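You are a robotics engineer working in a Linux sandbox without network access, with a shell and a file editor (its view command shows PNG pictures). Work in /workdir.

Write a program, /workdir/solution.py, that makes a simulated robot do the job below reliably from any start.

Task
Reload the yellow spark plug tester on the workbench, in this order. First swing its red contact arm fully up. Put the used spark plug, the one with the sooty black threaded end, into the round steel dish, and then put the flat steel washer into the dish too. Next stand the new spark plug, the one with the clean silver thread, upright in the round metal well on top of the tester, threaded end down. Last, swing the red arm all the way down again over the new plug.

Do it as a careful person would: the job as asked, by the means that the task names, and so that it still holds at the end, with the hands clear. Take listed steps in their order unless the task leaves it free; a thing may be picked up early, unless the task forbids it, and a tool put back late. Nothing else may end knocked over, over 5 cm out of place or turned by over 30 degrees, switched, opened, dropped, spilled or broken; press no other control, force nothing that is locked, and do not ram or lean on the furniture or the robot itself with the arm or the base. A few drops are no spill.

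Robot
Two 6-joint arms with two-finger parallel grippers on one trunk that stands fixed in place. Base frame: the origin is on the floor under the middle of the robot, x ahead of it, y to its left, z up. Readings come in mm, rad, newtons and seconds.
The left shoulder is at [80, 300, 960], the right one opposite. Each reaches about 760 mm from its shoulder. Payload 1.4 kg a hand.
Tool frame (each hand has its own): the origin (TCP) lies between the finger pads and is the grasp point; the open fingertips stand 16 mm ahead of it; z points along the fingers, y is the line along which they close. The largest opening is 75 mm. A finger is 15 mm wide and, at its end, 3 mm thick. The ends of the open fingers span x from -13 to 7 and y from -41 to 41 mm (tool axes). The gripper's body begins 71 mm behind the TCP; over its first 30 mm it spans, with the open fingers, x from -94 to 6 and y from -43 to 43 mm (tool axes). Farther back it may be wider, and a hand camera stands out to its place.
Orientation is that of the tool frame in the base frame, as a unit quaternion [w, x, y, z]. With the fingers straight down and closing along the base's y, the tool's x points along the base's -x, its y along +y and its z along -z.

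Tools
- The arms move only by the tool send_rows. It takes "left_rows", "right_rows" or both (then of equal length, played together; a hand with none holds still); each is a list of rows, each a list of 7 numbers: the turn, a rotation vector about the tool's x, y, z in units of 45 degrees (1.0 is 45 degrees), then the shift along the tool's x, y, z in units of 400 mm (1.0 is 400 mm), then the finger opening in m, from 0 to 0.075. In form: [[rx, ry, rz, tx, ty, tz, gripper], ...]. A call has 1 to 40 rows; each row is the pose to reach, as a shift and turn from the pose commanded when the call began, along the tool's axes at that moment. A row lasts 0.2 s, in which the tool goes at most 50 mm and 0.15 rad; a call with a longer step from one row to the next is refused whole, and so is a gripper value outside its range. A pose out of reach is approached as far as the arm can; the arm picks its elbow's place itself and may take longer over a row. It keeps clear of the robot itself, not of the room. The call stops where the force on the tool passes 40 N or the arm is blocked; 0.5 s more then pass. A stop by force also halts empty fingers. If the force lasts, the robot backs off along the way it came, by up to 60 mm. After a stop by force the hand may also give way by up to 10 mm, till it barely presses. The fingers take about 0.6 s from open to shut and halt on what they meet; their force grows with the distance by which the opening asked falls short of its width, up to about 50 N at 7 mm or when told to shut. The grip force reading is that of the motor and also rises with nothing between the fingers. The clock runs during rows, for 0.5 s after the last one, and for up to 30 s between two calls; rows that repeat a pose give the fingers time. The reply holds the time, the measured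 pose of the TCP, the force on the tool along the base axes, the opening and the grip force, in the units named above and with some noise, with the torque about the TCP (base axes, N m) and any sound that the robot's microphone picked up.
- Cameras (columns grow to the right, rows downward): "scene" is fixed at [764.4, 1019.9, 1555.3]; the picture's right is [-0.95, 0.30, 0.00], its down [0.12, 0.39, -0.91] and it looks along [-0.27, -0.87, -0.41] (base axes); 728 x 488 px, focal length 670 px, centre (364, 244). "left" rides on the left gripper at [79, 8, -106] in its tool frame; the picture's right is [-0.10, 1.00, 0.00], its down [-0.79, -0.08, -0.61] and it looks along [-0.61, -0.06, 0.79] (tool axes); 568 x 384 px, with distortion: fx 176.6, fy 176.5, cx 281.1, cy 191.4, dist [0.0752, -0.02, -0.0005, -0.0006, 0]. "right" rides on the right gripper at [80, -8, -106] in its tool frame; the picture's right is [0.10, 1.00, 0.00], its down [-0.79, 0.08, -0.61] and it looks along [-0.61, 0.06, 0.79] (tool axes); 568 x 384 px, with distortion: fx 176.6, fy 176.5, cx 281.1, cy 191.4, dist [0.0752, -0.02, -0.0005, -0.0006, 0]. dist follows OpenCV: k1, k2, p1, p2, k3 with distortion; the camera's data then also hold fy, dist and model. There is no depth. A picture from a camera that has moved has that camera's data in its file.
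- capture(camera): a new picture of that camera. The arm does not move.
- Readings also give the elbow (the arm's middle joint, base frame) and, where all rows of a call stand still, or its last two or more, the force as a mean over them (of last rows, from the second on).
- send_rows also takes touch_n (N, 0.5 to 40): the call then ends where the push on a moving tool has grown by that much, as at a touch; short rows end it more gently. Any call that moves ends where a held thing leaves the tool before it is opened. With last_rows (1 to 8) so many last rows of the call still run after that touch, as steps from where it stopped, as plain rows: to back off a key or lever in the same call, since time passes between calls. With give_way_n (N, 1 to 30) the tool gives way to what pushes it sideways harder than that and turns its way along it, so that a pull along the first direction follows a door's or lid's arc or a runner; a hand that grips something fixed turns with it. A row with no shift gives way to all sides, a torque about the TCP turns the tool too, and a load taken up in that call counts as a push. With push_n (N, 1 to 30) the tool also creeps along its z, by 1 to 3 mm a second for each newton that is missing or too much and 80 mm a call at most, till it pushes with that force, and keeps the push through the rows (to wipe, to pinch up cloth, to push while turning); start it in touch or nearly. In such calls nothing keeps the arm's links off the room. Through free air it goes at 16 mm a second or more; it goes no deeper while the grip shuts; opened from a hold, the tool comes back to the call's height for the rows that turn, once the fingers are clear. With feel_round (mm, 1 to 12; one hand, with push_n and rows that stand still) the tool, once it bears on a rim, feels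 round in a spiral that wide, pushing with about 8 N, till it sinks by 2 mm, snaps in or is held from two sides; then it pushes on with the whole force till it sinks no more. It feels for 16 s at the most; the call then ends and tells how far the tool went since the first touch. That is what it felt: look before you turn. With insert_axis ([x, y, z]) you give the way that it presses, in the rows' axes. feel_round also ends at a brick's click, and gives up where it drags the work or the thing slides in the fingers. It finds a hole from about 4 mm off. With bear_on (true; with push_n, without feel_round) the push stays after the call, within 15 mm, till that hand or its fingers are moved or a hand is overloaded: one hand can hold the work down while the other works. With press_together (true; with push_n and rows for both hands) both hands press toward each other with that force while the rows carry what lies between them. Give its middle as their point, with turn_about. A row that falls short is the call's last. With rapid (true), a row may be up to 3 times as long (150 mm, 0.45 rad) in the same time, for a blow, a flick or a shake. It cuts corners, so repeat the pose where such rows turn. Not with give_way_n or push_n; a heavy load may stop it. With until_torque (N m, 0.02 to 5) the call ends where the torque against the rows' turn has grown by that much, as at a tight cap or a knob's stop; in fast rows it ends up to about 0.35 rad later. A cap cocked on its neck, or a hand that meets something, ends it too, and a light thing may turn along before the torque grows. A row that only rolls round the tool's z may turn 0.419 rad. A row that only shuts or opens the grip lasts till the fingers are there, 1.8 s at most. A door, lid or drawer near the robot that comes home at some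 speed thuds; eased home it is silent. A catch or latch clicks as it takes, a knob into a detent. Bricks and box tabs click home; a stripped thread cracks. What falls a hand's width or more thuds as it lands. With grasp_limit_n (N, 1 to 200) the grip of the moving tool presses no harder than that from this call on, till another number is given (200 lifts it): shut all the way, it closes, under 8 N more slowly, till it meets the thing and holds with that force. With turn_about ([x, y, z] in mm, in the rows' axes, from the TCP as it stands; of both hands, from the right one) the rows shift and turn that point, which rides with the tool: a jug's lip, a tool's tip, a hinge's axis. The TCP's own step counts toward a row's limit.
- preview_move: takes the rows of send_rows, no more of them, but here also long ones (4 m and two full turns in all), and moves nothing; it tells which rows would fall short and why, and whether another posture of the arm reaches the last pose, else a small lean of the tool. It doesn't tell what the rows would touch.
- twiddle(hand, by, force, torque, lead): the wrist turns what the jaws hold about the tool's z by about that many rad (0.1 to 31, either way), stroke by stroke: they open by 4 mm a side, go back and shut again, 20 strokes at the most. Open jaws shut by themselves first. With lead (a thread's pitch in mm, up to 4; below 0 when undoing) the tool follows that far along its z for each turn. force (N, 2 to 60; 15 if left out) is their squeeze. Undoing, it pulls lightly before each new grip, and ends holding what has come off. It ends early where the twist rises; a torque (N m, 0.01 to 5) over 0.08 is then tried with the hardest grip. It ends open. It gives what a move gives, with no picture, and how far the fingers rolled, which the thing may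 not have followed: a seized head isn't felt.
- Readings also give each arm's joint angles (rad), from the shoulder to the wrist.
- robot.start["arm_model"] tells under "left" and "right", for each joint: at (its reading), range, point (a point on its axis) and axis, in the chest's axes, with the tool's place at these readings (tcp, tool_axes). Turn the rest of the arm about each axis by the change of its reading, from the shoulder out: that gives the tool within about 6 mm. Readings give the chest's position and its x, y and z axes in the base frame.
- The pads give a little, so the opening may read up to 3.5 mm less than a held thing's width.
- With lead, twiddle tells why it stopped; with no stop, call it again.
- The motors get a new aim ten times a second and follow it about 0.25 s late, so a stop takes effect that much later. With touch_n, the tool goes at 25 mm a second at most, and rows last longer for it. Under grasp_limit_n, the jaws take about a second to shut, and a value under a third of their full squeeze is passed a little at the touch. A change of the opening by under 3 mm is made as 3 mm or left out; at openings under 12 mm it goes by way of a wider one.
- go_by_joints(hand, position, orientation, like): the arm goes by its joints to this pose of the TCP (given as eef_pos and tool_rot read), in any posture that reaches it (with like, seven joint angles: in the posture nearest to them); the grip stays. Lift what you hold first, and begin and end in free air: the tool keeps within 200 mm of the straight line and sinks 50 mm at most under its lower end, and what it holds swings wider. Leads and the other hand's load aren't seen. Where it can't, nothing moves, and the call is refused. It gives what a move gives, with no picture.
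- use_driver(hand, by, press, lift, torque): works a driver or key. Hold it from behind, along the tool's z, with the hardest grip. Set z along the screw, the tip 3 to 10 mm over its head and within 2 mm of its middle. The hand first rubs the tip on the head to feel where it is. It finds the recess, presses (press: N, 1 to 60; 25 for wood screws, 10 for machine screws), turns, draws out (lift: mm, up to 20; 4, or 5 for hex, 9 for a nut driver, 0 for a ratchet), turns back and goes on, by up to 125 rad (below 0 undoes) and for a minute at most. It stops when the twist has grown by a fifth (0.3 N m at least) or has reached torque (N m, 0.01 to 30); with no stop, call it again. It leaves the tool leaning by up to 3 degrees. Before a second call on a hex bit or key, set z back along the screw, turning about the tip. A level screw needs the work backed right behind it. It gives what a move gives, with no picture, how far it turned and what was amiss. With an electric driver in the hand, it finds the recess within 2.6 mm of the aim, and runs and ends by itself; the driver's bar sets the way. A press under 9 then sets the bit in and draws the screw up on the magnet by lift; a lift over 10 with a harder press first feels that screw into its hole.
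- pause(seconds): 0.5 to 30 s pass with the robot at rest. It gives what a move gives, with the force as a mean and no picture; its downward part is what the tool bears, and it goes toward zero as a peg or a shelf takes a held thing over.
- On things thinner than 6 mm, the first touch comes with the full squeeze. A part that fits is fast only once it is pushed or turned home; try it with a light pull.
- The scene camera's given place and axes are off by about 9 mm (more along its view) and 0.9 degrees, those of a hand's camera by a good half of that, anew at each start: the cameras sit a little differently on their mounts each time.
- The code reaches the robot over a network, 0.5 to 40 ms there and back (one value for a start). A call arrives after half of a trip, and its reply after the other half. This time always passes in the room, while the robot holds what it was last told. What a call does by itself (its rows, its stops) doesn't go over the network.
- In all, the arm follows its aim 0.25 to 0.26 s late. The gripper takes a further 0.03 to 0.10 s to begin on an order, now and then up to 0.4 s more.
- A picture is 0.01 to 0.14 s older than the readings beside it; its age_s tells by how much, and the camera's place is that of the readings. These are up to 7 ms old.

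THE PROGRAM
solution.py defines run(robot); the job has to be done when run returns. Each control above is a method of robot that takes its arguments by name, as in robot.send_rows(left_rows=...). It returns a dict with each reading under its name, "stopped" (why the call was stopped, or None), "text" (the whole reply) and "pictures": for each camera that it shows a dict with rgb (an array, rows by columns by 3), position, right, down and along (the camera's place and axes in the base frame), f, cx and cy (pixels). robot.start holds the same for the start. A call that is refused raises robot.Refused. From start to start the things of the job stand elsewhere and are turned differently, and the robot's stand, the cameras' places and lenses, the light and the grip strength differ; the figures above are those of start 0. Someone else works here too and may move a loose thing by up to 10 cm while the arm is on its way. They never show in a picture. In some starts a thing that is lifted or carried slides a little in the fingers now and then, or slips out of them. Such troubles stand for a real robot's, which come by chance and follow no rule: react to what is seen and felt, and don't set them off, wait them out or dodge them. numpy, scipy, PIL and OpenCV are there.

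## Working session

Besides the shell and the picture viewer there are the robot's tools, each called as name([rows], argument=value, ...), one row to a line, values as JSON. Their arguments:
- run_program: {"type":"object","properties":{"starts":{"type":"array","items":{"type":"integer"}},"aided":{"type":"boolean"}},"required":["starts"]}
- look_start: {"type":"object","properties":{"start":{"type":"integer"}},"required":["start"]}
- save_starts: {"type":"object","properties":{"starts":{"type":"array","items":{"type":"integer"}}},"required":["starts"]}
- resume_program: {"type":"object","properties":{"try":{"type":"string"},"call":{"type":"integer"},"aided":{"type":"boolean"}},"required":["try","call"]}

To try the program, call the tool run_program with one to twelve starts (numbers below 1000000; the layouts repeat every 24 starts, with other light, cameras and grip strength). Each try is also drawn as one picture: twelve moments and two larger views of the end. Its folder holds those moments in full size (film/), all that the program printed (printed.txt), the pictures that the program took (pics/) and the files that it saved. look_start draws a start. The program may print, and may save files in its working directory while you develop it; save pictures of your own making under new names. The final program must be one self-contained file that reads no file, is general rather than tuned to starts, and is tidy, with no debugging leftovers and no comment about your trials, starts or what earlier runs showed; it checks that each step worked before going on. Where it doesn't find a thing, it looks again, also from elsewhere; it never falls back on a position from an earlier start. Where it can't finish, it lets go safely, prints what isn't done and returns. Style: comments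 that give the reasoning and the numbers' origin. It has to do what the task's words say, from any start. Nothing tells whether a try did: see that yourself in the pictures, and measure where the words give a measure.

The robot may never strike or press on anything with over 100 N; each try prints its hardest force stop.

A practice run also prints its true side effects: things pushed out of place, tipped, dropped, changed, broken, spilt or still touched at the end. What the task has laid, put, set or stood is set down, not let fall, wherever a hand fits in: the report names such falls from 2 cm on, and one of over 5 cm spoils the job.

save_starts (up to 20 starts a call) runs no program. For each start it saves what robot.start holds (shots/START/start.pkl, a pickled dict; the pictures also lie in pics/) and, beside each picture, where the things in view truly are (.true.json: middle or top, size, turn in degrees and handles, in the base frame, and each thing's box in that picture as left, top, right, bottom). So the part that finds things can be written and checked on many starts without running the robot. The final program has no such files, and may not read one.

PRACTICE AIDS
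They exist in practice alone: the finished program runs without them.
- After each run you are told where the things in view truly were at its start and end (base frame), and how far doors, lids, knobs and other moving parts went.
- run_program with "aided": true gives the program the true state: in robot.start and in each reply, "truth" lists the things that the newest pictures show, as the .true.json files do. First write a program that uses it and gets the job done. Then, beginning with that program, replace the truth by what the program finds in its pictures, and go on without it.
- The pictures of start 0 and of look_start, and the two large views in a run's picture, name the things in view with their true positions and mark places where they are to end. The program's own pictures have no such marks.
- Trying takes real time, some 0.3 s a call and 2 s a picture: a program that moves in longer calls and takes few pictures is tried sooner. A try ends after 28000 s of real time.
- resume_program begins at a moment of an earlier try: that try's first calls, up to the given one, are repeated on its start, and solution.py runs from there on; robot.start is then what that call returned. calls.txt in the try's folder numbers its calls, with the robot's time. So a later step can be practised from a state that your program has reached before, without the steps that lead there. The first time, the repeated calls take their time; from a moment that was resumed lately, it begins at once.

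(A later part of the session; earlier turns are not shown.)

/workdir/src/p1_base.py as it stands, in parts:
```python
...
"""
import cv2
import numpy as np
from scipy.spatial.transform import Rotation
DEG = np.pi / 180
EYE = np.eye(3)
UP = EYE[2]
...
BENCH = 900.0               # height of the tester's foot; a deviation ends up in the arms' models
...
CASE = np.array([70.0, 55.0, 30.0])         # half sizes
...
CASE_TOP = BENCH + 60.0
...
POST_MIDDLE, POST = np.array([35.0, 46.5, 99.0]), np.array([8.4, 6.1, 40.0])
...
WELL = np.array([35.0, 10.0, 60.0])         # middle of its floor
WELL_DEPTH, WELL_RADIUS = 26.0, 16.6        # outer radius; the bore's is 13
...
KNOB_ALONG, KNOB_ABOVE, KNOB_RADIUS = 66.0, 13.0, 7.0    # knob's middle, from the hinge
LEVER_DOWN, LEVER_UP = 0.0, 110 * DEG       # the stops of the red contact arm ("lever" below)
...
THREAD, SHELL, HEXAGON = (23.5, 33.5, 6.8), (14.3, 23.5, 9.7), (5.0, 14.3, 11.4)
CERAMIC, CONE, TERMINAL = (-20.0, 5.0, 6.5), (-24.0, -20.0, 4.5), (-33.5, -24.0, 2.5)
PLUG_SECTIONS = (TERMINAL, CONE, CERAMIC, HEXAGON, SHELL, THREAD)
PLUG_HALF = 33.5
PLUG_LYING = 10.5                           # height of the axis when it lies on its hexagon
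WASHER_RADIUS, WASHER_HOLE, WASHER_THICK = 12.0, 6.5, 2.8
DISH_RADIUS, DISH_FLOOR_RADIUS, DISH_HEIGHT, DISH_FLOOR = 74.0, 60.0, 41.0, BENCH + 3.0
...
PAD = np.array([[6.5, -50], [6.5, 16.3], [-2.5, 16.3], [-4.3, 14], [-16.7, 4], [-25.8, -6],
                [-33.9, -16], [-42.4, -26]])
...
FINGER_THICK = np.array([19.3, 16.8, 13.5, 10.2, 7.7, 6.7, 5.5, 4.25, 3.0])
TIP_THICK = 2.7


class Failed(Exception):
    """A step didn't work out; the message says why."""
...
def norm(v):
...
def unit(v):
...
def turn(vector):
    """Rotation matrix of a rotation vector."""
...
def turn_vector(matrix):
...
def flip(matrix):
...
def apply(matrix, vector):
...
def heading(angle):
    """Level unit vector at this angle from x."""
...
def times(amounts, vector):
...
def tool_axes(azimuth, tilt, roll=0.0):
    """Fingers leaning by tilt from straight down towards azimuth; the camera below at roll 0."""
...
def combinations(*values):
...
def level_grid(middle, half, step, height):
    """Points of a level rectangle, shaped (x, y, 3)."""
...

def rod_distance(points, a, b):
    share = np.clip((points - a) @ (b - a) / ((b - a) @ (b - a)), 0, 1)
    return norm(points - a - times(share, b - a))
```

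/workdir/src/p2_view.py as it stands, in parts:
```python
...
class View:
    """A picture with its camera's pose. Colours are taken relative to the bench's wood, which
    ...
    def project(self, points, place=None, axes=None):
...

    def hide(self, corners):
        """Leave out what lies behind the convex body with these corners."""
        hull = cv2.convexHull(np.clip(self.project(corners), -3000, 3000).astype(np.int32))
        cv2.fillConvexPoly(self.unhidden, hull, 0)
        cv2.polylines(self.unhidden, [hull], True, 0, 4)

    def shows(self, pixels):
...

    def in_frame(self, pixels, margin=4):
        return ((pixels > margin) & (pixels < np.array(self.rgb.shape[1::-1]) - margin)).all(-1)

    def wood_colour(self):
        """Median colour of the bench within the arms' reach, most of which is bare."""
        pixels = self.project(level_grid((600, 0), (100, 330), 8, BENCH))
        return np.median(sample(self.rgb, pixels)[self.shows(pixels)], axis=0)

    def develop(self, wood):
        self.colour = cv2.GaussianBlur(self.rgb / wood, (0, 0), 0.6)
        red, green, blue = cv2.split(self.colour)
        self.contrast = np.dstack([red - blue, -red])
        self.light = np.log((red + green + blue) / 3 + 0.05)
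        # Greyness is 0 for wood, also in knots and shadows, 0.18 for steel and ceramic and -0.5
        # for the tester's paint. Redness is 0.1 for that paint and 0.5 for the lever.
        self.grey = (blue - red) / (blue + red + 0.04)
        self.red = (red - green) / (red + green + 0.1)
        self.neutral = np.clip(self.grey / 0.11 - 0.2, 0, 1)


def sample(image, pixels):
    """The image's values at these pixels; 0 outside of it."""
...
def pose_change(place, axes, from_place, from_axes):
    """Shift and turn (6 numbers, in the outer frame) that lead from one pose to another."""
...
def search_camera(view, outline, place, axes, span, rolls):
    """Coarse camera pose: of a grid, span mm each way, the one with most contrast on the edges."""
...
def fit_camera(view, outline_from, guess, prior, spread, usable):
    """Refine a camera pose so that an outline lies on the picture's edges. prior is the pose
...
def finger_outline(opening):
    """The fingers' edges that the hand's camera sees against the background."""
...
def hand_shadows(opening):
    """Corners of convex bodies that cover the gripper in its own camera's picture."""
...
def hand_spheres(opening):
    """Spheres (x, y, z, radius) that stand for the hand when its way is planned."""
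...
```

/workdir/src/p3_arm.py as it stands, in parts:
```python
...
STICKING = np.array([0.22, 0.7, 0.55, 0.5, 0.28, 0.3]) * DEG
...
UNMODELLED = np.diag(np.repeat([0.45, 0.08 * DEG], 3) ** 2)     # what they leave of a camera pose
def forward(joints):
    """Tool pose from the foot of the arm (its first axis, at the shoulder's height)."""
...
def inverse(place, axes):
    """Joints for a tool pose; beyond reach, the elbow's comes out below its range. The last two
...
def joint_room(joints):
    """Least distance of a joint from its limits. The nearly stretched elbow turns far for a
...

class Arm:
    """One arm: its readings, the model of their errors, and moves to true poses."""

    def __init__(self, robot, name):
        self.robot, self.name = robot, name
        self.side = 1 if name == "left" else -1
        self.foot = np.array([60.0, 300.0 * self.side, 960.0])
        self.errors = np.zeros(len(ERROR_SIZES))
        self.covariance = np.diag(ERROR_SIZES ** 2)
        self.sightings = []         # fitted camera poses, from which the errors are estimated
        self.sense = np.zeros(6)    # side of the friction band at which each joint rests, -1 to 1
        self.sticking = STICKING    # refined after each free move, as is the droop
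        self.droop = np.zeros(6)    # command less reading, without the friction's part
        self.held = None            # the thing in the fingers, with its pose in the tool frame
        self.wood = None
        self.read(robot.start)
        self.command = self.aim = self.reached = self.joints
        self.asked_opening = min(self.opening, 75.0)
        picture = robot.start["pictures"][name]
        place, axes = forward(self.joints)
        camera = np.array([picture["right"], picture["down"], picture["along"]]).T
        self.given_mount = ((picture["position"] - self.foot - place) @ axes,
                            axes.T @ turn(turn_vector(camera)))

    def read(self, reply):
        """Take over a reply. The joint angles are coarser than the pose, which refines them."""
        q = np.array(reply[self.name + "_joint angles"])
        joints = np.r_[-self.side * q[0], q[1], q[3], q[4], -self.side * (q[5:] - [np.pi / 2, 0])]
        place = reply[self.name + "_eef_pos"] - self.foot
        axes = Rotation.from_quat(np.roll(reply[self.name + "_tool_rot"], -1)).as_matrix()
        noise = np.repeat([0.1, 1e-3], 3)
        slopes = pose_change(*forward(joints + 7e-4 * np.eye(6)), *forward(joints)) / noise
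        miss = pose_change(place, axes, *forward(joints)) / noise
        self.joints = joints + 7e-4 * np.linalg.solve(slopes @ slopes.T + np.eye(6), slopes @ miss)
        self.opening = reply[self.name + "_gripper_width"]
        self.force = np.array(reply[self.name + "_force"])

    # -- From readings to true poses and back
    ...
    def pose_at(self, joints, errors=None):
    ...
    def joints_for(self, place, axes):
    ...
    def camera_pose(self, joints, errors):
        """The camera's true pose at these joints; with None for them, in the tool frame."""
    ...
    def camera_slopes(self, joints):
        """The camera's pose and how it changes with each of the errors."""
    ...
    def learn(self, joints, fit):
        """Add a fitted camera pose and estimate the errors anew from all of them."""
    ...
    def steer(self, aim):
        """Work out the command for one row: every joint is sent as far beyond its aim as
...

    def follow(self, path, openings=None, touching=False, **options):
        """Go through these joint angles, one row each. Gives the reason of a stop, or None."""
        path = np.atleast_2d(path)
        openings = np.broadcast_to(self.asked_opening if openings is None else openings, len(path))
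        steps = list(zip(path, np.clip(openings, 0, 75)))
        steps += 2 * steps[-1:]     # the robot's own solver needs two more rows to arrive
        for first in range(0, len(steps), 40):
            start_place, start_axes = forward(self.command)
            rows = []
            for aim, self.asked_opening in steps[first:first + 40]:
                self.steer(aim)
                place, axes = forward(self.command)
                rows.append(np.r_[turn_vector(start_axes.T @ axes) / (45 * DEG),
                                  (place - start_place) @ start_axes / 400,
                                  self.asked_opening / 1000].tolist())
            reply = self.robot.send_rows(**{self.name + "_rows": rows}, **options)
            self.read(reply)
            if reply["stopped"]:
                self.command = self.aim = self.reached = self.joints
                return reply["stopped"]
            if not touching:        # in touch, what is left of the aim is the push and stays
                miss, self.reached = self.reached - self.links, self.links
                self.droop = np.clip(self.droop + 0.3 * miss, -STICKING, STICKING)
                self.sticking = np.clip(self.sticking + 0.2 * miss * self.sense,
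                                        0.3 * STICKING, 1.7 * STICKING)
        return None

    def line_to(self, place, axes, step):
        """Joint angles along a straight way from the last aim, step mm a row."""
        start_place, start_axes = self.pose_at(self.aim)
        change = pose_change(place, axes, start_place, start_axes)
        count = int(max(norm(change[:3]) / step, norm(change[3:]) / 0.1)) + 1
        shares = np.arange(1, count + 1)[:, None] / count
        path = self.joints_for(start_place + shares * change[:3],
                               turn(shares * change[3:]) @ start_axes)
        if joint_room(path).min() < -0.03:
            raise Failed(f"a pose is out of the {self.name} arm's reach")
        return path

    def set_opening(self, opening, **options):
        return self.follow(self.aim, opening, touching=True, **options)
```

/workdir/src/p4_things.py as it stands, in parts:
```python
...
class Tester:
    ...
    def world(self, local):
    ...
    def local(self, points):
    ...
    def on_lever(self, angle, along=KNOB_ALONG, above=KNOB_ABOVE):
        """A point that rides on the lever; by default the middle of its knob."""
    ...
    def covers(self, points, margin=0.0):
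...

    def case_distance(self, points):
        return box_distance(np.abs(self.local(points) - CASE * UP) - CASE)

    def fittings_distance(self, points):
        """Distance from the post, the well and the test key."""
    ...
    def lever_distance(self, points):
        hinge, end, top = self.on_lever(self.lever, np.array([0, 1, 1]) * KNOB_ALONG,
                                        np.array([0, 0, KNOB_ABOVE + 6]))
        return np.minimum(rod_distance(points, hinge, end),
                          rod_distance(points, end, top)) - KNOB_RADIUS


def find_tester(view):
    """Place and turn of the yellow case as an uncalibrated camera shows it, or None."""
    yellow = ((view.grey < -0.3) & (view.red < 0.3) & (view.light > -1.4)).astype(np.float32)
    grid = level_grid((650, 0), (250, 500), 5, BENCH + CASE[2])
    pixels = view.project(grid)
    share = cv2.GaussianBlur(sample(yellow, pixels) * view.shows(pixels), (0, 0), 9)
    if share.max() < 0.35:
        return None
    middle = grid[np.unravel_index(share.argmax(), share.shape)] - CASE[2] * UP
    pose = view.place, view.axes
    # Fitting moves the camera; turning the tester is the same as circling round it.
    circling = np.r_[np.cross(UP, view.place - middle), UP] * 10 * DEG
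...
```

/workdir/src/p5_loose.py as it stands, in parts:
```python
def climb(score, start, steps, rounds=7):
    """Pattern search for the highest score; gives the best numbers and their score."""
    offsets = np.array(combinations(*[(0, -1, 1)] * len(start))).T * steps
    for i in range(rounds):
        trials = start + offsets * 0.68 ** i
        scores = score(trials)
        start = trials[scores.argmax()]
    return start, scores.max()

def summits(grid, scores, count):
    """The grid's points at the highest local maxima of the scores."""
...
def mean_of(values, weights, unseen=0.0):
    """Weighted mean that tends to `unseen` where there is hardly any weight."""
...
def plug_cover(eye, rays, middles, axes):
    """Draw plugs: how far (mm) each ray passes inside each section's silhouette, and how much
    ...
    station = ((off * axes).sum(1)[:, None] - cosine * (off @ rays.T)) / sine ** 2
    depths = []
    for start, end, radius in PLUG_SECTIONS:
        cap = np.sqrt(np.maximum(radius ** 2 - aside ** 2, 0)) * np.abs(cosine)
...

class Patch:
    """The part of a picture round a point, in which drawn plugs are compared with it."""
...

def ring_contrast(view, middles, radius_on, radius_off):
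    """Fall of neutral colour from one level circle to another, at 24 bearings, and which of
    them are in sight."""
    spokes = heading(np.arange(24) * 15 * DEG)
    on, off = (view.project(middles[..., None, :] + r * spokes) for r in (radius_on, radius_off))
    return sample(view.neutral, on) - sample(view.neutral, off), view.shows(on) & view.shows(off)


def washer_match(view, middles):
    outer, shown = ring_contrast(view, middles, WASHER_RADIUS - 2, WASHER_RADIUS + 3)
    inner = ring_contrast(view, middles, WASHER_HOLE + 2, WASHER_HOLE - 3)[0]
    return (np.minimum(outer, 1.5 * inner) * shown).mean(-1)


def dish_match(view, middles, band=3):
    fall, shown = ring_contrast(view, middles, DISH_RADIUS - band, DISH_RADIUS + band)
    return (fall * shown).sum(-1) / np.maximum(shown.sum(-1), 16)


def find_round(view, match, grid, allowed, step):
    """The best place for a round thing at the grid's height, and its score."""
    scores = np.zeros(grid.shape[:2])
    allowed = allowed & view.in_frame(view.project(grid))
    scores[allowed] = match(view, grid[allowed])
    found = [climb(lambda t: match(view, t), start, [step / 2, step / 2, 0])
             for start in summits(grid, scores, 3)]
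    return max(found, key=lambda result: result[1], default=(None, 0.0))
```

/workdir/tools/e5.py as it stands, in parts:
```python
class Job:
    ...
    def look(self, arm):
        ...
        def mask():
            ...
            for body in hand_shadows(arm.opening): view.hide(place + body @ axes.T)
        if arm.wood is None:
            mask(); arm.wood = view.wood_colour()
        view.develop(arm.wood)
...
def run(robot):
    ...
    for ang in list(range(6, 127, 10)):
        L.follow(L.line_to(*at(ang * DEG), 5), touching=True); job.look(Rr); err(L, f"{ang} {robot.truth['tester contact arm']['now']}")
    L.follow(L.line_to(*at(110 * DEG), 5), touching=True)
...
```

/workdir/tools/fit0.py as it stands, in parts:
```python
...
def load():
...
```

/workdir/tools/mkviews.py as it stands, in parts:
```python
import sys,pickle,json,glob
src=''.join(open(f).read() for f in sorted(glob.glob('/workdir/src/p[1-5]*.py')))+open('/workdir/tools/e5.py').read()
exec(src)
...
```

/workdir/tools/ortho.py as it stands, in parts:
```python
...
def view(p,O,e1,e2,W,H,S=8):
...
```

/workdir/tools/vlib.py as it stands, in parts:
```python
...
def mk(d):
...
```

View /workdir/view/a.png

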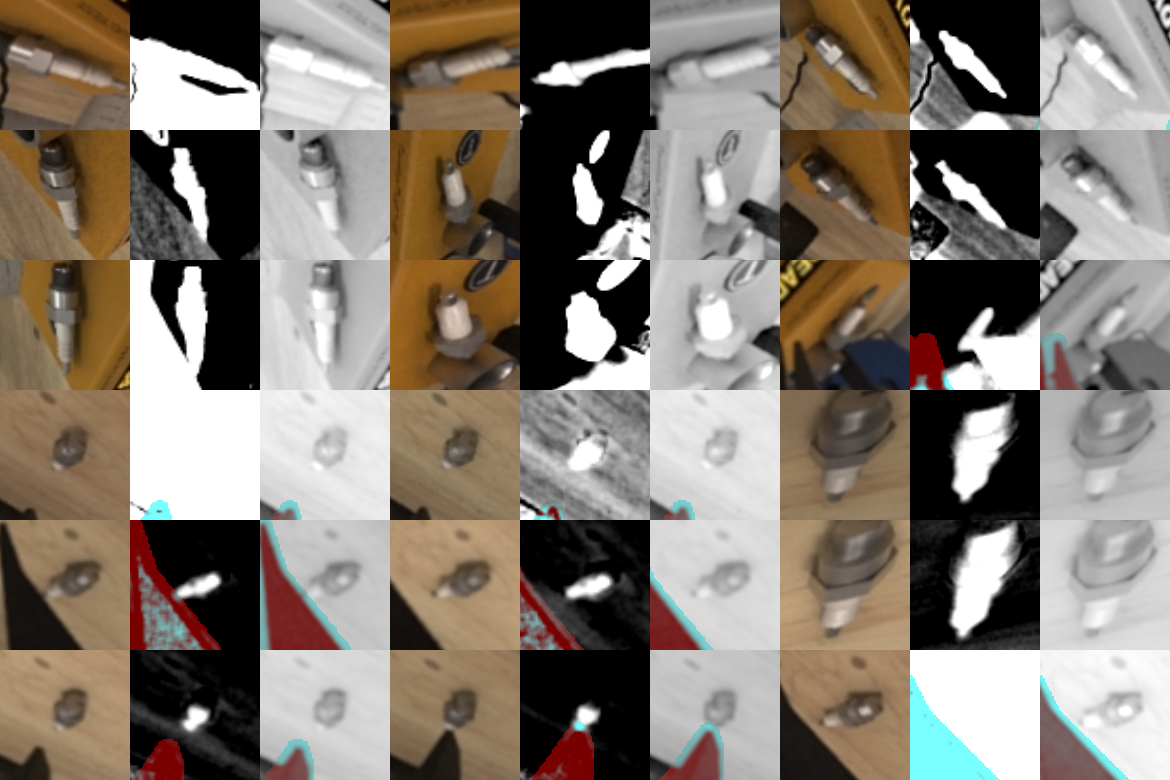

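```bash
cd /workdir && python3 - <<'EOF'
s=open('src/p2_view.py').read()
a=s.index('    def wood_colour'); b=s.index('        self.colour = ')
s=s[:a]+'''    def wood_colour(self, known):
        """Median colour of the bench within the arms' reach, most of which is bare. Once the
        colour is roughly known, only what resembles it counts."""
        pixels = self.project(level_grid((600, 0), (100, 330), 8, BENCH))
        colours = sample(self.rgb, pixels)[self.shows(pixels)] + 0.5
        warmth = np.log(colours[:, 0] / colours[:, 2])
        if known is None:
            return np.median(colours[warmth < 1.1], axis=0)     # the yellow paint has 1.5
        alike = ((np.abs(warmth - np.log(known[0] / known[2])) < 0.16)
                 & (np.abs(np.log(colours[:, 1] / known[1])) < 0.5))
        return np.median(colours[alike], axis=0) if alike.sum() > 200 else known

    def develop(self, wood):
'''+s[b:]
s=s.replace('''        self.colour = cv2.GaussianBlur(self.rgb / wood, (0, 0), 0.6)
        red, green, blue = cv2.split(self.colour)
''','''        red, green, blue = cv2.split(cv2.GaussianBlur(self.rgb / wood, (0, 0), 0.6))
''')
open('src/p2_view.py','w').write(s)
s=open('tools/e5.py').read()
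s=s.replace('''        if arm.wood is None:
            mask(); arm.wood = view.wood_colour()''','''        mask(); arm.wood = view.wood_colour(arm.wood)''')
open('tools/e5.py','w').write(s)
s=open('src/p5_loose.py').read()
a=s.index('class Patch'); b=s.index('def ring_contrast')
s=s[:a]+'''def edge_field(images):
    """Gradients as squared complex numbers, so that an edge's direction counts but not which of
    its sides is the lighter."""
    first, second = np.gradient(images, axis=(-2, -1))
    return ((first + 1j * second) ** 2).reshape(images.shape[:-2] + (-1,))


class Patch:
    """The part of a picture round a point, in which drawn plugs are compared with it."""
    SIZE = 64       # samples each way, 1.5 mm apart

    def __init__(self, view, middle):
        ahead = unit(middle - view.place)
        side = unit(np.cross(ahead, view.axes[:, 1]))
        a, b = combinations(*[1.5 * (np.arange(self.SIZE) - self.SIZE / 2)] * 2)
        points = middle + times(a, side) + times(b, np.cross(ahead, side))
        pixels = view.project(points)
        self.eye, self.rays = view.place, unit(points - view.place)
        self.shown = view.shows(pixels) & view.in_frame(pixels)
        self.neutral, self.light = sample(view.neutral, pixels), sample(view.light, pixels)
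        layers = np.array([self.light, 2.5 * sample(view.grey, pixels)])
        edges = edge_field(layers.reshape(2, self.SIZE, -1))
        self.edges = edges.sum(0) / (np.abs(edges).sum(0) + 0.06 ** 2)   # wood grain stays below

    def match(self, middles, axes):
        """0 to 2: neutral colour within the silhouette only, and edges where they belong."""
        depths, cover = plug_cover(self.eye, self.rays, middles, axes)
        whole, ceramic = cover.sum(0), cover[1] + cover[2]
        around = np.clip(3 + depths.max(0) / 1.5, 0, 1) - whole
        edges = edge_field(np.reshape([whole, ceramic], (2, -1, self.SIZE, self.SIZE))).sum(0)
        edges *= self.shown
        return (mean_of(self.neutral, whole * self.shown)
                - mean_of(self.neutral, around * self.shown, 1)
                + (edges @ self.edges.conj()).real / (np.abs(edges).sum(-1) + 5))

    def details(self, middle, axis):
        """The share of a plug that is in sight, and its thread's light against its shell's."""
        cover = plug_cover(self.eye, self.rays, middle[None], axis[None])[1][:, 0]
        light = mean_of(self.light, cover ** 4 * self.shown)
        return mean_of(self.shown, cover.sum(0)), light


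def lying_plugs(view, grid, allowed):
    """Plugs whose axis lies at the grid's height: (score, middle, axis, thread's light) each."""
    def pose(trials):
        return trials * [1, 1, 0] + grid[0, 0] * UP, heading(trials[..., 2])

    pixels = view.project(grid)
    neutral = sample(view.neutral, pixels) * view.shows(pixels)
    spots = cv2.GaussianBlur(neutral, (0, 0), 2) - 1.6 * cv2.GaussianBlur(neutral, (0, 0), 10)
    yaws, shifts = combinations(np.arange(0, 360, 20) * DEG, [-14, -4, 6, 16])
    found = []
    for spot in summits(grid, spots * allowed, 5):
        patch = Patch(view, spot)
        trials = spot * [1, 1, 0] + times(shifts, heading(yaws)) + times(yaws, UP)
        scores = patch.match(*pose(trials))
        if scores.max() < 0.4:
            continue
        # Which end is which shows only in a close fit, so both ways round are refined.
        reversed_ones = np.cos(yaws - yaws[scores.argmax()]) < 0
        for start in (scores.argmax(), (scores * reversed_ones).argmax()):
            best, score = climb(lambda t: patch.match(*pose(t)), trials[start], [3, 3, 0.12])
            found.append((score, *pose(best), *patch.details(*pose(best))))
    return sorted(found, key=lambda plug: -plug[0])


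'''+s[b:]
s=s.replace('''    offsets = np.array(combinations(*[(0, -1, 1)] * len(start))).T * steps
    for i in range(rounds):
        trials = start + offsets * 0.68 ** i
        scores = score(trials)
        start = trials[scores.argmax()]
    return start, scores.max()''','''    offsets = np.r_[[0 * start], np.diag(steps), -np.diag(steps)]
    halvings = 0
    while halvings < 5:
        trials = start + offsets / 2 ** halvings
        scores = score(trials)
        halvings += scores.max() < scores[0] + 1e-3
        start = trials[scores.argmax()]
    return start, scores.max()''').replace("steps, rounds=7)","steps)")
s=s.replace("    depths = []\n","    cosine, sine, aside, station = np.array([cosine, sine, aside, station], np.float32)\n    depths = []\n")
open('src/p5_loose.py','w').write(s)
EOF
python3 tools/mkviews.py | cut -c1-12
cat > /tmp/t.py <<'EOF'
exec(open('/workdir/tools/vlib.py').read())
V=pickle.load(open('view/views5.pkl','rb')); rng=np.random.default_rng(0); ims=[]
for name,ax in (('sooty spark plug',-90),('new spark plug',180)):
    c=[]
    for d in V:
        p=np.array(d['truth'][name]['centre']); v=View(d['pic'],d['place'],d['axes']); v.unhidden=d['unhidden']
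        if v.shows(v.project(p+[[0,0,0],[25,25,0],[-25,-25,0]])).all() and norm(p-v.place)<400 and unit(v.place-p)[2]>.5: c.append(d)
    print(name,len(c))
    for i in rng.permutation(len(c))[:14]:
        d=c[i]; v=mk(d); T=Tester(*d['tester']); p=np.array(d['truth'][name]['centre']); top=p[2]>950
        g=level_grid((T.place[0],0),(150,420),2.5,(CASE_TOP if top else BENCH)+PLUG_LYING); t=time.time()
        f=lying_plugs(v,g,T.covers(g)==top); t=time.time()-t
        if not f: print('none',norm(p-v.place)); continue
        o=[x[0] for x in f if norm(x[1]-p)>30]; fl=[x[0] for x in f if norm(x[1]-p)<30 and x[2]@heading(ax*DEG)<0]
        s,m,a,sh,li=f[0]
        print(f'd{norm(p-v.place):.0f} el{np.arcsin(unit(v.place-p)[2])/DEG:.0f} t{t:.1f} s{s:.2f} flip{max(fl+[0]):.2f} other{max(o+[0]):.2f}',(m-p)[:2],f'{(np.arctan2(a[1],a[0])/DEG-ax+180)%360-180:.1f} sh{sh:.2f}',li)
for name,match,z,step in (('washer',washer_match,BENCH+2,2.5),('parts dish',lambda v,m:(dish_match(v,m,2)+dish_match(v,m,8))/2,BENCH+DISH_HEIGHT,6)):
    R=[]
    for d in V:
        p=np.array(d['truth'][name]['centre']); v=View(d['pic'],d['place'],d['axes']); v.unhidden=d['unhidden']; T=Tester(*d['tester'])
        if not(v.shows(v.project(p+[[0,0,0],[25,25,0],[-25,-25,0]])).all() and norm(p-v.place)<400 and unit(v.place-p)[2]>.5): continue
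        v=mk(d); g=level_grid((T.place[0],0),(150,420),step,z)
        m,s=find_round(v,match,g,~T.covers(g),step); R.append(f'd{norm(p-v.place):.0f} s{s:.2f} {None if m is None else (m-p)[:2]}')
    print(name,len(R),' | '.join(R[::max(1,len(R)//20)]))
EOF
python3 /tmp/t.py
```

```text
3 [30, 30] [
5 [30, 30] [
10 [30, 30] 
17 [30, 29] 
sooty spark plug 47
d283 el43 t0.4 s1.24 flip0.89 other0.55 [0.5 0.5] 0.3 sh1.00 [ 0.3  0.3  0.2  0.1 -0.1 -0.8]
d225 el42 t0.4 s1.41 flip1.05 other0.62 [ 0.1 -1.2] 1.0 sh0.99 [ 0.   0.5  0.4 -0.2 -0.2 -0.6]
d269 el34 t0.3 s1.23 flip0.82 other0.61 [ 0.7 -0.9] 1.6 sh0.99 [-0.1  0.3  0.2 -0.3 -0.3 -0.8]
d285 el33 t0.2 s1.02 flip0.77 other0.62 [ 1.2 -0.1] -0.3 sh1.00 [-0.1 -0.   0.1 -0.3 -0.4 -0.9]
d293 el32 t0.3 s0.85 flip0.76 other0.79 [1.9 0.5] 6.6 sh0.99 [-0.2 -0.1  0.1 -0.3 -0.6 -0.9]
d304 el31 t0.3 s1.00 flip0.83 other0.66 [0.9 1.3] 3.1 sh1.00 [-0.2 -0.1 -0.  -0.4 -0.3 -1. ]
d276 el39 t0.3 s1.20 flip0.89 other0.57 [-0.4  1. ] 1.4 sh1.00 [ 0.4  0.3  0.4  0.2  0.1 -0.7]
d235 el44 t0.2 s1.22 flip0.86 other0.00 [ 0.6 -0.8] 1.4 sh1.00 [ 0.3  0.3  0.2 -0.  -0.2 -0.8]
d259 el34 t0.3 s1.28 flip1.00 other0.59 [-0.2 -1.2] 1.8 sh0.99 [-0.3  0.2  0.2 -0.4 -0.4 -0.8]
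d295 el37 t0.2 s0.97 flip0.70 other0.50 [1.8 0.6] -2.0 sh1.00 [-0.   0.   0.2 -0.2 -0.3 -0.9]
d294 el33 t0.2 s1.04 flip0.83 other0.00 [0.9 0.1] -2.5 sh1.00 [-0.1  0.1  0.1 -0.3 -0.3 -1. ]
d291 el34 t0.4 s1.28 flip0.99 other0.64 [1.2 0.1] 0.7 sh1.00 [ 0.4  0.4  0.3  0.3  0.1 -0.7]
d269 el33 t0.3 s1.24 flip0.92 other0.69 [ 0.8 -0.8] 1.4 sh1.00 [-0.1  0.2  0.2 -0.4 -0.4 -0.8]
d275 el36 t0.1 s0.86 flip0.74 other0.00 [3.3 1.3] 6.6 sh1.00 [-0.2 -0.1  0.  -0.4 -0.5 -0.8]
new spark plug 13
d208 el32 t0.5 s0.98 flip0.78 other0.69 [0.1 0.1] -0.9 sh0.99 [-0.2 -0.  -0.1 -0.6 -0.6 -0.5]
d341 el33 t0.5 s1.08 flip0.81 other1.08 [  94.1 -170.2] 88.6 sh1.00 [0.  0.2 0.2 0.1 0.1 0.5]
d241 el37 t0.4 s1.04 flip0.74 other0.77 [-1.2  0.1] 0.9 sh0.99 [-0.2  0.   0.3 -0.2 -0.3 -0.3]
d220 el34 t0.5 s1.09 flip0.87 other0.94 [-0.6  0.5] 0.0 sh0.92 [-0.2 -0.   0.1 -0.5 -0.4 -0.3]
d356 el31 t0.5 s0.97 flip0.80 other0.97 [ 137.  -258.8] -108.6 sh1.00 [-0.2 -0.8 -1.  -0.4 -0.7 -0.6]
d325 el31 t0.5 s1.12 flip0.87 other1.12 [ 114.8 -197.9] 91.6 sh1.00 [0.3 0.2 0.3 0.1 0.1 0. ]
d327 el33 t0.5 s1.08 flip0.87 other1.08 [ 68.2 167. ] -42.1 sh0.32 [ 0.   0.  -0.8 -0.9 -0.7 -0.6]
d241 el36 t0.3 s1.07 flip0.76 other0.76 [-1.7 -0.2] 0.9 sh0.99 [-0.1  0.   0.3 -0.2 -0.3 -0.3]
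d368 el31 t0.5 s0.95 flip0.78 other0.95 [  92.  -141.4] 94.0 sh1.00 [ 0.  -0.   0.1 -0.   0.1  0.3]
d366 el30 t0.5 s1.05 flip0.78 other1.05 [  85.7 -128.8] 86.0 sh1.00 [-0.  -0.1  0.1 -0.1 -0.   0.3]
d355 el31 t0.5 s1.04 flip0.78 other1.04 [  83.7 -131.1] 85.6 sh1.00 [ 0.1 -0.   0.1 -0.1  0.   0.4]
d206 el34 t0.5 s0.97 flip0.74 other0.79 [-0.1  0.9] -0.4 sh0.99 [-0.3 -0.  -0.  -0.6 -0.6 -0.6]
d329 el30 t0.5 s0.99 flip0.74 other0.99 [ 114.4 -171.3] 85.2 sh1.00 [-0.1  0.   0.1 -0.  -0.1 -0. ]
washer 61 d400 s0.00 None | d214 s0.99 [-0.6  0.1] | d336 s0.33 [-1.   0.8] | d292 s0.95 [-1.4  0.5] | d342 s0.18 [218.  127.2] | d329 s0.74 [-1.4 -0.1] | d258 s1.00 [-0.1  0.8] | d193 s0.97 [-0.1  0.7] | d312 s0.77 [-0.8  0.4] | d272 s0.99 [-1.2 -0.2] | d389 s0.00 None | d294 s0.83 [-0.7  1.2] | d233 s1.00 [-1.1  0. ] | d194 s1.00 [-1.1  0. ] | d247 s0.96 [-0.2 -0.4] | d388 s0.00 None | d382 s0.00 None | d301 s0.87 [-0.8  0.4] | d336 s0.52 [-1.   0.6] | d301 s0.81 [-1.   0.1] | d318 s0.89 [-1.1  0.5]
parts dish 9 d331 s0.64 [ 0.4 -2. ] | d317 s0.66 [0.7 0.6] | d361 s0.70 [-2.7 -0.5] | d325 s0.69 [-1.2  1. ] | d366 s0.66 [-1.9 -1.6] | d326 s0.71 [-1.8  2.5] | d310 s0.74 [-1.4  0.1] | d268 s0.86 [-0.2 -0.5] | d303 s0.85 [-1.4 -0.5]
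```

```bash
cd /workdir && grep -E "^\[(3[3-9]|4[0-5])\] [0-9]" runs/007_start3/dbg.txt | cut -c1-50; python3 - <<'EOF'
s=open('src/p3_arm.py').read()
a=s.index('    def follow(self'); b=s.index('    def line_to(self')
s=s[:a]+'''    def follow(self, path, openings=None, touching=False, **options):
        """Go through these joint angles, a row each or as many as the rows' limits ask for."""
        path = np.atleast_2d(path)
        openings = np.broadcast_to(self.asked_opening if openings is None else openings, len(path))
        steps = [np.r_[self.command, 0]]
        for aim, self.asked_opening in zip(path, np.clip(openings, 0, OPEN)):
            last = self.command
            self.steer(aim)
            count = rows_for(pose_change(*forward(self.command), *forward(last)), 45, 0.135)
            steps += [np.r_[command, self.asked_opening]
                      for command in np.linspace(last, self.command, count + 1)[1:]]
        steps = np.array(steps + 2 * steps[-1:])    # the robot's solver needs two more to arrive
        for first in range(0, len(steps) - 1, 40):
            part = steps[first:first + 41]
            places, axes = forward(part[:, :6])
            rows = np.c_[turn_vector(axes[0].T @ axes) / (45 * DEG),
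                         (places - places[0]) @ axes[0] / 400, part[:, 6] / 1000]
            reply = self.robot.send_rows(**{self.name + "_rows": rows[1:].tolist()}, **options)
            self.read(reply)
            if reply["stopped"]:
                self.command = self.aim = self.reached = self.joints
                raise Failed(f"the {self.name} arm stopped: {reply['stopped']}")
        if not touching:        # in touch, what is left of the aim is the push, and that stays
            miss, self.reached = self.reached - self.links, self.links
            self.droop = np.clip(self.droop + 0.3 * miss, -1.2 * DEG, 1.2 * DEG)
            self.sticking = np.clip(self.sticking + 0.2 * miss * self.sense,
                                    0.3 * STICKING, 1.7 * STICKING)

    def trace(self, places, axes, **options):
        """Go through these true tool poses."""
        path = self.joints_for(places, axes)
        if joint_room(path).min() < -0.035:
            raise Failed(f"a pose is out of the {self.name} arm's reach")
        self.follow(path, **options)

    def go_straight(self, place, axes, step, **options):
        """Go along a straight line from the last aim, step mm a row."""
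        start_place, start_axes = self.pose_at(self.aim)
        change = pose_change(place, axes, start_place, start_axes)
        shares = np.linspace(0, 1, rows_for(change, step, 0.08) + 1)[1:, None]
        self.trace(start_place + shares * change[:3], turn(shares * change[3:]) @ start_axes,
                   **options)

    def set_opening(self, opening, **options):
        self.follow(self.aim, opening, touching=True, **options)


'''
s=s.replace('''class Arm:
''','''def rows_for(change, shift, angle):
    """How many rows a change of pose takes, given the most that one row is to shift and turn."""
    return int(max(norm(change[:3]) / shift, norm(change[3:]) / angle)) + 1


class Arm:
''')
s=s.replace('''        self.held = None            # the thing in the fingers, with its pose in the tool frame
''','''        self.held = None            # the thing in the fingers
        self.hold = None            # its middle and axis in the tool frame
''')
s=s.replace('''        self.force = np.array(reply[self.name + "_force"])
''','''        if self.held:
            place, axes = self.pose
            self.held.place, self.held.axis = place + axes @ self.hold[0], axes @ self.hold[1]
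''').replace("min(self.opening, 75.0)","min(self.opening, OPEN)")
open('src/p3_arm.py','w').write(s)

s=open('src/p1_base.py').read()
s=s.replace("TIP_THICK = 2.7\n","TIP_THICK = 2.7\nOPEN = 75.0\n").replace("import cv2\n","import copy\n\nimport cv2\n")
s=s.replace('''def rod_distance''','''def box_corners(middle, half):
    return middle + half * np.array(combinations(*[(-1, 1)] * 3)).T


def circle(middle, axis, radius, count=12):
    first = unit(np.cross(axis, EYE[np.abs(axis).argmin()]))
    return middle + radius * turn(times(np.arange(count) * 2 * np.pi / count, axis)) @ first


def rod_distance''')
open('src/p1_base.py','w').write(s)

s=open('src/p2_view.py').read()
a=s.index('    def hide(self'); b=s.index('    def in_frame')
s=s[:a]+'''    def without(self, bodies):
        """This view less what convex bodies hide, each given by its corners."""
        view = copy.copy(self)
        view.unhidden = self.unhidden.copy()
        for corners in bodies:
            if ((corners - self.place) @ self.axes[:, 2]).min() > 0:
                hull = cv2.convexHull(self.project(corners).round().astype(np.int32))
                cv2.fillConvexPoly(view.unhidden, hull, 0)
                cv2.polylines(view.unhidden, [hull], True, 0, 3)
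        return view

    def shows(self, pixels):
        return (sample(self.unhidden, pixels) > 0) & self.in_frame(pixels)

'''+s[b:]
open('src/p2_view.py','w').write(s)

s=open('src/p4_things.py').read()
s=s.replace('''    def case_distance''','''    def bodies(self):
        """Corners of the case, the post, the well and the lever."""
        well = [circle(WELL + height * UP, UP, WELL_RADIUS) for height in (0, WELL_DEPTH)]
        lever = [box_corners(point, KNOB_RADIUS) for point in self.lever_line()]
        return [self.world(box_corners(CASE * UP, CASE)), self.world(box_corners(POST_MIDDLE, POST)),
                self.world(np.vstack(well)), np.vstack(lever)]

    def lever_line(self):
        return self.on_lever(self.lever, np.array([0, KNOB_ALONG, KNOB_ALONG]),
                             np.array([0, 0, KNOB_ABOVE + 2]))

    def lever_in(self, view):
        """The lever's angle in a picture: where its bar and knob fall on red. None if unseen."""
        angles = np.arange(-20, 131) * DEG
        pixels = view.project(self.on_lever(angles[:, None], np.array([25, 35, 45, 55, 62, 66]),
                                            np.array([0, 0, 0, 0, 0, KNOB_ABOVE])))
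        red = (np.clip(sample(view.red, pixels) / 0.15 - 1.3, 0, 1) * view.shows(pixels)).mean(1)
        if red.max() < 0.55:
            return None
        return np.average(angles, weights=np.maximum(red - 0.7 * red.max(), 0))

    def case_distance''')
s=s.replace('''        hinge, end, top = self.on_lever(self.lever, np.array([0, 1, 1]) * KNOB_ALONG,
                                        np.array([0, 0, KNOB_ABOVE + 6]))
''','''        hinge, end, top = self.lever_line()
''')
open('src/p4_things.py','w').write(s)

s=open('src/p5_loose.py').read()
a=s.index('def lying_plugs')
s=s[:a]+'''def ring_contrast(view, middles, radius_on, radius_off):
    """Fall of neutral colour from one level circle to another, at 24 bearings, and which of
    them are in sight."""
    spokes = heading(np.arange(24) * 15 * DEG)
    on, off = (view.project(middles[..., None, :] + r * spokes) for r in (radius_on, radius_off))
    return sample(view.neutral, on) - sample(view.neutral, off), view.shows(on) & view.shows(off)


def grip_axes(lean, side):
    """A grip's frame in the tool's: x along a plug towards its thread, y across the fingers and
    z down onto what it lies on. Side 1 has the thread on the camera's side; a positive lean
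    lowers the camera."""
    return turn(lean * EYE[1]) * [side, side, 1]


def pad_in(grip):
    """Points round the pad: their x in a grip's frame, and their z, 0 at the lowest one."""
    steps = np.linspace(0, len(PAD) - 1, 400)
    points = np.array([np.interp(steps, range(len(PAD)), column) for column in PAD.T]).T
    return (points @ grip[::2, ::2]).T


def tip_depth(axes, opening):
    """How far below the TCP the lower fingertip ends."""
    return ((-axes[..., 2, ::2] @ PAD[1:].T).max(-1)
            + np.abs(axes[..., 2, 1]) * (opening / 2 + TIP_THICK))


class Thing:
    """A loose thing that is round about an axis and made of cylinders (from, to, radius)."""
    sections = ()
    height = 0.0        # of its middle above what it lies on
    grid_step = 2.5     # of the search for it
    least_match = 0.0

    def __init__(self, name):
        self.name, self.place, self.axis = name, None, UP
        self.known = False      # whether place and axis can still be relied on

    def rims(self, place, axis):
        return np.vstack([circle(place + station * axis, axis, radius)
                          for *stations, radius in self.sections for station in stations])

    def distance(self, points):
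        along = (points - self.place) @ self.axis
        aside = norm(points - self.place - times(along, self.axis))
        return np.min([np.hypot(np.maximum(aside - radius, 0), along - np.clip(along, start, end))
                       for start, end, radius in self.sections], 0)

    def match(self, view, middles):
        raise NotImplementedError

    def candidates(self, view, grid, allowed):
        """Where on the grid's level a picture may show it: score, middle and axis of each."""
        scores = np.zeros(grid.shape[:2])
        allowed = allowed & view.in_frame(view.project(grid))
        if allowed.any():
            scores[allowed] = self.match(view, grid[allowed])
        for start in summits(grid, scores, 3):
            middle, score = climb(lambda trials: self.match(view, trials), start,
                                  self.grid_step * np.array([0.5, 0.5, 0]))
            yield score, middle, UP


class Dish(Thing):
    sections = ((-DISH_HEIGHT, 0.0, DISH_RADIUS),)
    height, grid_step, least_match = DISH_HEIGHT, 6, 0.4

    def match(self, view, middles):
        total = 0
        for band in (2, 8):     # the narrow band makes the match sharp, the wide one leads to it
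            fall, shown = ring_contrast(view, middles, DISH_RADIUS - band, DISH_RADIUS + band)
            total += (fall * shown).sum(-1) / np.maximum(shown.sum(-1), 14) / 2
        return total

    def distance(self, points):
        profile = np.stack([norm((points - self.place)[..., :2]), points[..., 2]], -1)
        middle, corner, rim = np.array([[0, DISH_FLOOR - 2], [DISH_FLOOR_RADIUS, DISH_FLOOR - 2],
                                        [DISH_RADIUS - 1, self.place[2]]])
        wall = np.minimum(rod_distance(profile, corner, rim),
                          rod_distance(profile, rim * [1, 0], rim))
        return np.minimum(rod_distance(profile, middle, corner), wall) - 2

    def covers(self, points, margin=0.0):
        return norm((points - self.place)[..., :2]) < DISH_RADIUS + margin


class Washer(Thing):
    sections = ((-WASHER_THICK / 2, WASHER_THICK / 2, WASHER_RADIUS),)
    height, least_match = WASHER_THICK / 2, 0.45
    width, opening = 2 * WASHER_RADIUS, 40.0
    # Steep fingers have more of their tips beside the thin rim.
    grips = [(grip_axes(lean * DEG, 1), (lean / 20) ** 2) for lean in range(0, 50, 5)]

    def match(self, view, middles):
        outer, shown = ring_contrast(view, middles, WASHER_RADIUS - 2, WASHER_RADIUS + 3)
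        inner = ring_contrast(view, middles, WASHER_HOLE + 2, WASHER_HOLE - 3)[0]
        sharp = ring_contrast(view, middles, WASHER_RADIUS - 0.5, WASHER_RADIUS + 1.5)[0]
        return ((0.8 * np.minimum(outer, 1.5 * inner) + 0.2 * sharp) * shown).mean(-1)

    def seat(self, grip, axes):
        """Its middle in the tool frame, with the pads' lowest part on its diameter."""
        along, down = pad_in(grip)
        beside = along[down > down.max() - self.height]
        return grip @ [(beside.min() + beside.max()) / 2, 0, down.max() - self.height]


class Plug(Thing):
    sections = PLUG_SECTIONS
    height, least_match = PLUG_LYING, 0.85
    width, opening = 2 * CERAMIC[2], 44.0
    # The pad's sloping back edge leaves less room on the ceramic when it faces the hexagon.
    grips = [(grip_axes(lean * DEG, side), ((lean + 10) / 35) ** 2 + (side < 0))
             for lean in range(-25, 50, 5) for side in (1, -1)]

    def __init__(self, name, sooty):
        super().__init__(name)
        self.sooty = sooty

    def seat(self, grip, axes):
        """Its middle in the tool frame when the fingers, at these tool axes, reach down to what
        it lies on and take the ceramic 3 mm short of the hexagon."""
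        along, down = pad_in(grip)
        sine = np.minimum(np.abs(axes[..., 2, 1]), 0.9)
        depth = down.max() - (self.height - sine * (self.width / 2 + TIP_THICK)) / np.sqrt(
            1 - sine ** 2)
        beside = down > depth[..., None] - np.sqrt(HEXAGON[2] ** 2 - CERAMIC[2] ** 2)
        middle = np.where(beside, along, -np.inf).max(-1) + 3 - HEXAGON[0]
        return times(middle, grip[:, 0]) + times(depth, grip[:, 2])

    def candidates(self, view, grid, allowed):
        def pose(trials):
            return trials * [1, 1, 0] + grid[0, 0] * UP, heading(trials[..., 2])

        pixels = view.project(grid)
        neutral = sample(view.neutral, pixels) * view.shows(pixels)
        spots = cv2.GaussianBlur(neutral, (0, 0), 2) - 1.6 * cv2.GaussianBlur(neutral, (0, 0), 10)
        yaws, shifts = combinations(np.arange(0, 360, 20) * DEG, [-14, -4, 6, 16])
        for spot in summits(grid, spots * allowed, 4):
            patch = Patch(view, spot)
            trials = spot * [1, 1, 0] + times(shifts, heading(yaws)) + times(yaws, UP)
            scores = patch.match(*pose(trials))
            if scores.max() < 0.4:
                continue
            # Which end is which shows only in a close fit, so both ways round are refined.
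            opposed = np.cos(yaws - yaws[scores.argmax()]) < 0
            best, score = max((climb(lambda t: patch.match(*pose(t)), trials[start], [3, 3, 0.12])
                               for start in (scores.argmax(), (scores * opposed).argmax())),
                              key=lambda result: result[1])
            share, light = patch.details(*pose(best))
            soot = light[2] - light[5]
            if score > 0.7: dbg('  plug?', score, pose(best)[0], best[2] / DEG, 'share', share, 'ceramic', light[2], 'soot', soot)  # DBG
            if share > 0.6 and light[2] > -0.6 and (soot > 0.78) == self.sooty:
                yield score, *pose(best)


'''
open('src/p5_loose.py','w').write(s)
EOF
cat > src/p6_bench.py <<'EOF'
# ---- Seeing the bench and moving over it -------------------------------------------------------
MAP_MIDDLE, MAP_HALF, MAP_STEP = np.array([620, 0]), np.array([260, 560]), 5
# Poses of the left hand (x, y, z; azimuth, tilt, roll in degrees), mirrored for the right one.
# From the survey's, the wrist sees the middle of the bench at well different joint angles.
SURVEY = [(420, 220, 1110, -20, 30, 0), (480, 160, 1030, -20, 22, -25),
          (500, 180, 1070, -35, 35, 40), (470, 270, 1090, -10, 28, 0)]
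PARKED = (320, 330, 1060, 0, 20, 0)


def mirrored(arm, pose):
    x, y, z, azimuth, tilt, roll = np.array(pose) * [1, arm.side, 1, arm.side, 1, arm.side]
    return np.array([x, y, z], float), tool_axes(azimuth * DEG, tilt * DEG, roll * DEG)


class Bench:
    """What is known of the workplace, how to find out more, and moves that keep clear of it."""

    def __init__(self, robot):
        self.robot = robot
        self.arms = Arm(robot, "left"), Arm(robot, "right")
        self.tester = None
        self.dish, self.washer = Dish("dish"), Washer("washer")
        self.used_plug, self.new_plug = Plug("used plug", True), Plug("new plug", False)
        self.things = self.dish, self.used_plug, self.new_plug, self.washer
        self.bare_room = self.clutter_room = None       # maps, in mm from their borders
        self.random = np.random.default_rng(0)

    def other(self, arm):
        return self.arms[arm is self.arms[0]]

    def nearer_arm(self, point):
        return self.arms[int(point[1] < 0)]

    # -- Looking
    def look(self, arm):
        """Take a picture, calibrate the arm with it and give it without the hands' parts."""
        picture = self.robot.capture(camera=arm.name)["pictures"][arm.name]
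        whole = View(picture, None, None)

        def without_hands():
            whole.place, whole.axes = arm.camera_pose(arm.links, arm.errors)
            return whole.without([hand.pose[0] + body @ hand.pose[1].T for hand in self.arms
                                  for body in hand_shadows(hand.opening)])

        arm.wood = without_hands().wood_colour(arm.wood)
        whole.develop(arm.wood)
        if not arm.held and arm.opening > 25 and sum(at is None for at, _ in arm.sightings) < 5:
            self.sight(arm, whole, None, lambda eye: finger_outline(arm.opening))
        view = without_hands().without(self.bodies_of(self.things))
        if self.tester is None or self.sight(arm, view, arm.links, self.tester.outline) is False:
            found = find_tester(view)
            dbg('find_tester', found and found.place)  # DBG
            if found and self.tester is None:
                self.tester = found
                self.sight(arm, view, arm.links, found.outline)
            elif found and sum(at is not None for at, _ in arm.sightings) >= 3:
                self.tester.place, self.tester.axes = found.place, found.axes   # it was moved
        return without_hands()

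    @staticmethod
    def sight(arm, view, joints, outline_from):
        """Fit a known outline in a picture and learn from it. Tells whether it fitted, or None
        if too little of it should be in sight to say."""
        pose, slopes = arm.camera_slopes(joints)
        spread = slopes @ arm.covariance @ slopes.T + 4 * UNMODELLED
        outline = outline_from(pose[0])
        expected = view.shows(view.project(outline.points, *pose)).sum()
        if expected < 40:
            return None
        at_outline = np.c_[EYE, np.cross(EYE, outline.points.mean(0) - pose[0]).T]
        doubt = np.sqrt(np.linalg.eigvalsh(at_outline @ spread @ at_outline.T)[-1])
        guess = pose
        if doubt > 2.5:
            rolls = [0] if doubt < 8 else [-0.07, 0, 0.07]
            guess = search_camera(view, outline, *pose, min(3 * doubt, 60), rolls)
        fit, count, share = fit_camera(view, outline_from, guess, pose, spread, view.shows)
        change = pose_change(*fit[:2], *pose)
        if joints is not None: dbg('  sight', arm.name, 'n', int(count), share, 'chi', change @ np.linalg.solve(spread, change), at_outline @ change)  # DBG
        if count > 25 and share > 0.4 and change @ np.linalg.solve(spread, change) < 40:
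            arm.learn(joints, fit)
            return True
        return False if expected > 100 else None

    @staticmethod
    def bodies_of(things):
        return [thing.rims(thing.place, thing.axis) for thing in things if thing.known]

    def best_in(self, view, thing, near=None):
        """The best match for a thing in a picture, on any level where it may lie: score, middle
        and axis. With near, only the surroundings of that point are searched."""
        case, *fittings = self.tester.bodies()
        view = view.without(fittings + self.bodies_of(set(self.things[1:]) - {thing}))
        levels = [(BENCH, [case] + self.bodies_of({self.dish} - {thing}),
                   lambda grid: ~self.tester.covers(grid))]
        if thing is not self.dish:
            levels.append((CASE_TOP, [], self.tester.covers))
        area = (MAP_MIDDLE, MAP_HALF - 60) if near is None else (near, (40, 40))
        found = [(0.0, None, None)]
        for height, in_front, allowed in levels:
            grid = level_grid(*area, thing.grid_step, height + thing.height)
            # From afar and at a flat angle, too much looks alike.
            close = (norm(grid - view.place) < 480) & (unit(view.place - grid)[..., 2] > 0.35)
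            found += thing.candidates(view.without(in_front), grid, allowed(grid) & close)
        return max(found, key=lambda match: match[0])

    def spot(self, thing, views):
        """Look for a thing in these pictures, first where it was, and take over what is found."""
        for near in ([thing.place, None] if thing.known else [None]):
            score, place, axis = max((self.best_in(view, thing, near) for view in views),
                                     key=lambda match: match[0])
            dbg('  spot', thing.name, score, place, 'off', LOG.off(self, thing, place))  # DBG
            if score > thing.least_match:
                thing.place, thing.axis, thing.known = place, axis, True
                return True
        return False

    def watch(self, arm, target, direction, radius):
        """Look at a ball round the target from as near as is safe and about this direction."""
        count = 4000
        aside = np.arctan2(*(target - arm.foot)[1::-1])
        axes = tool_axes(*self.random.uniform([aside - 1, 0, -1], [aside + 1, 1.3, 1], (count, 3)).T)
        ways = unit(unit(direction) + self.random.normal(0, 0.3, (count, 3)))
        distances = self.random.uniform(140, 380, count)
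        mount = arm.camera_pose(None, arm.errors)
        places = target + times(distances, ways) - axes @ mount[0]
        own = View(self.robot.start["pictures"][arm.name], *mount).without(hand_shadows(OPEN))
        ball = target + radius * np.r_[EYE, -EYE, [0 * UP]]
        unseen = (~own.shows(own.project((ball - places[:, None]) @ axes))).sum(1)
        costs = distances / 60 + 12 * (1 - ways @ unit(direction)) + 1.5 * unseen
        usable = joint_room(arm.joints_for(places, axes)) > 0.06
        usable[usable] = self.clearance(arm, places[usable], axes[usable], OPEN) > 35
        if not usable.any():
            raise Failed(f"the {arm.name} hand finds no place to look from")
        best = np.where(usable, costs, np.inf).argmin()
        dbg('watch', arm.name, 'd', distances[best], 'way', ways[best], 'unseen', unseen[best])  # DBG
        self.travel(arm, places[best], axes[best], OPEN)
        return self.look(arm)

    def find(self, thing):
        """Search for a thing: round its last place from several sides, then all over the bench."""
        thing.known = False
        looks = [] if thing.place is None else [(thing.place, side) for side in (0, 1, -1)]
        looks += [(self.tester.place + [x, y, 0], 0) for x in (-50, 70)
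                  for y in (0, -150, 150, -320, 320)]
        for place, side in looks:
            arm = self.nearer_arm(place + 100 * side * EYE[1])
            target = np.r_[place[:2], CASE_TOP if self.tester.covers(place) else BENCH]
            try:
                self.park(self.other(arm))
                if self.spot(thing, [self.watch(arm, target, [-0.6, 0.6 * side, 1], 50)]):
                    return
            except Failed as trouble:
                print(f"While looking for the {thing.name}: {trouble}.")
        raise Failed(f"the {thing.name} isn't to be seen")

    def survey(self):
        """Calibrate both arms on the tester and find everything once."""
        for arm in self.arms:       # the hands start in front of the bench, lower than its top
            place, axes = arm.pose
            arm.go_straight(np.r_[place[:2] - [20, 0], BENCH + 110], tool_axes(0, 8 * DEG), 30)
        views = []
        for arm in self.arms:
            for pose, opening in zip(SURVEY, (30, OPEN, 30, 50)):
                self.travel(arm, *mirrored(arm, pose), opening)
                views.append(self.look(arm))
            self.park(arm)
        if self.tester is None:
            raise Failed("the tester isn't to be seen")
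        angles = [angle for angle in map(self.tester.lever_in, views) if angle is not None]
        self.tester.lever = np.median(angles or [LEVER_DOWN])
        dbg('lever', np.array(angles) / DEG)  # DBG
        for thing in self.things:
            self.spot(thing, views)
        self.map_bench(views)
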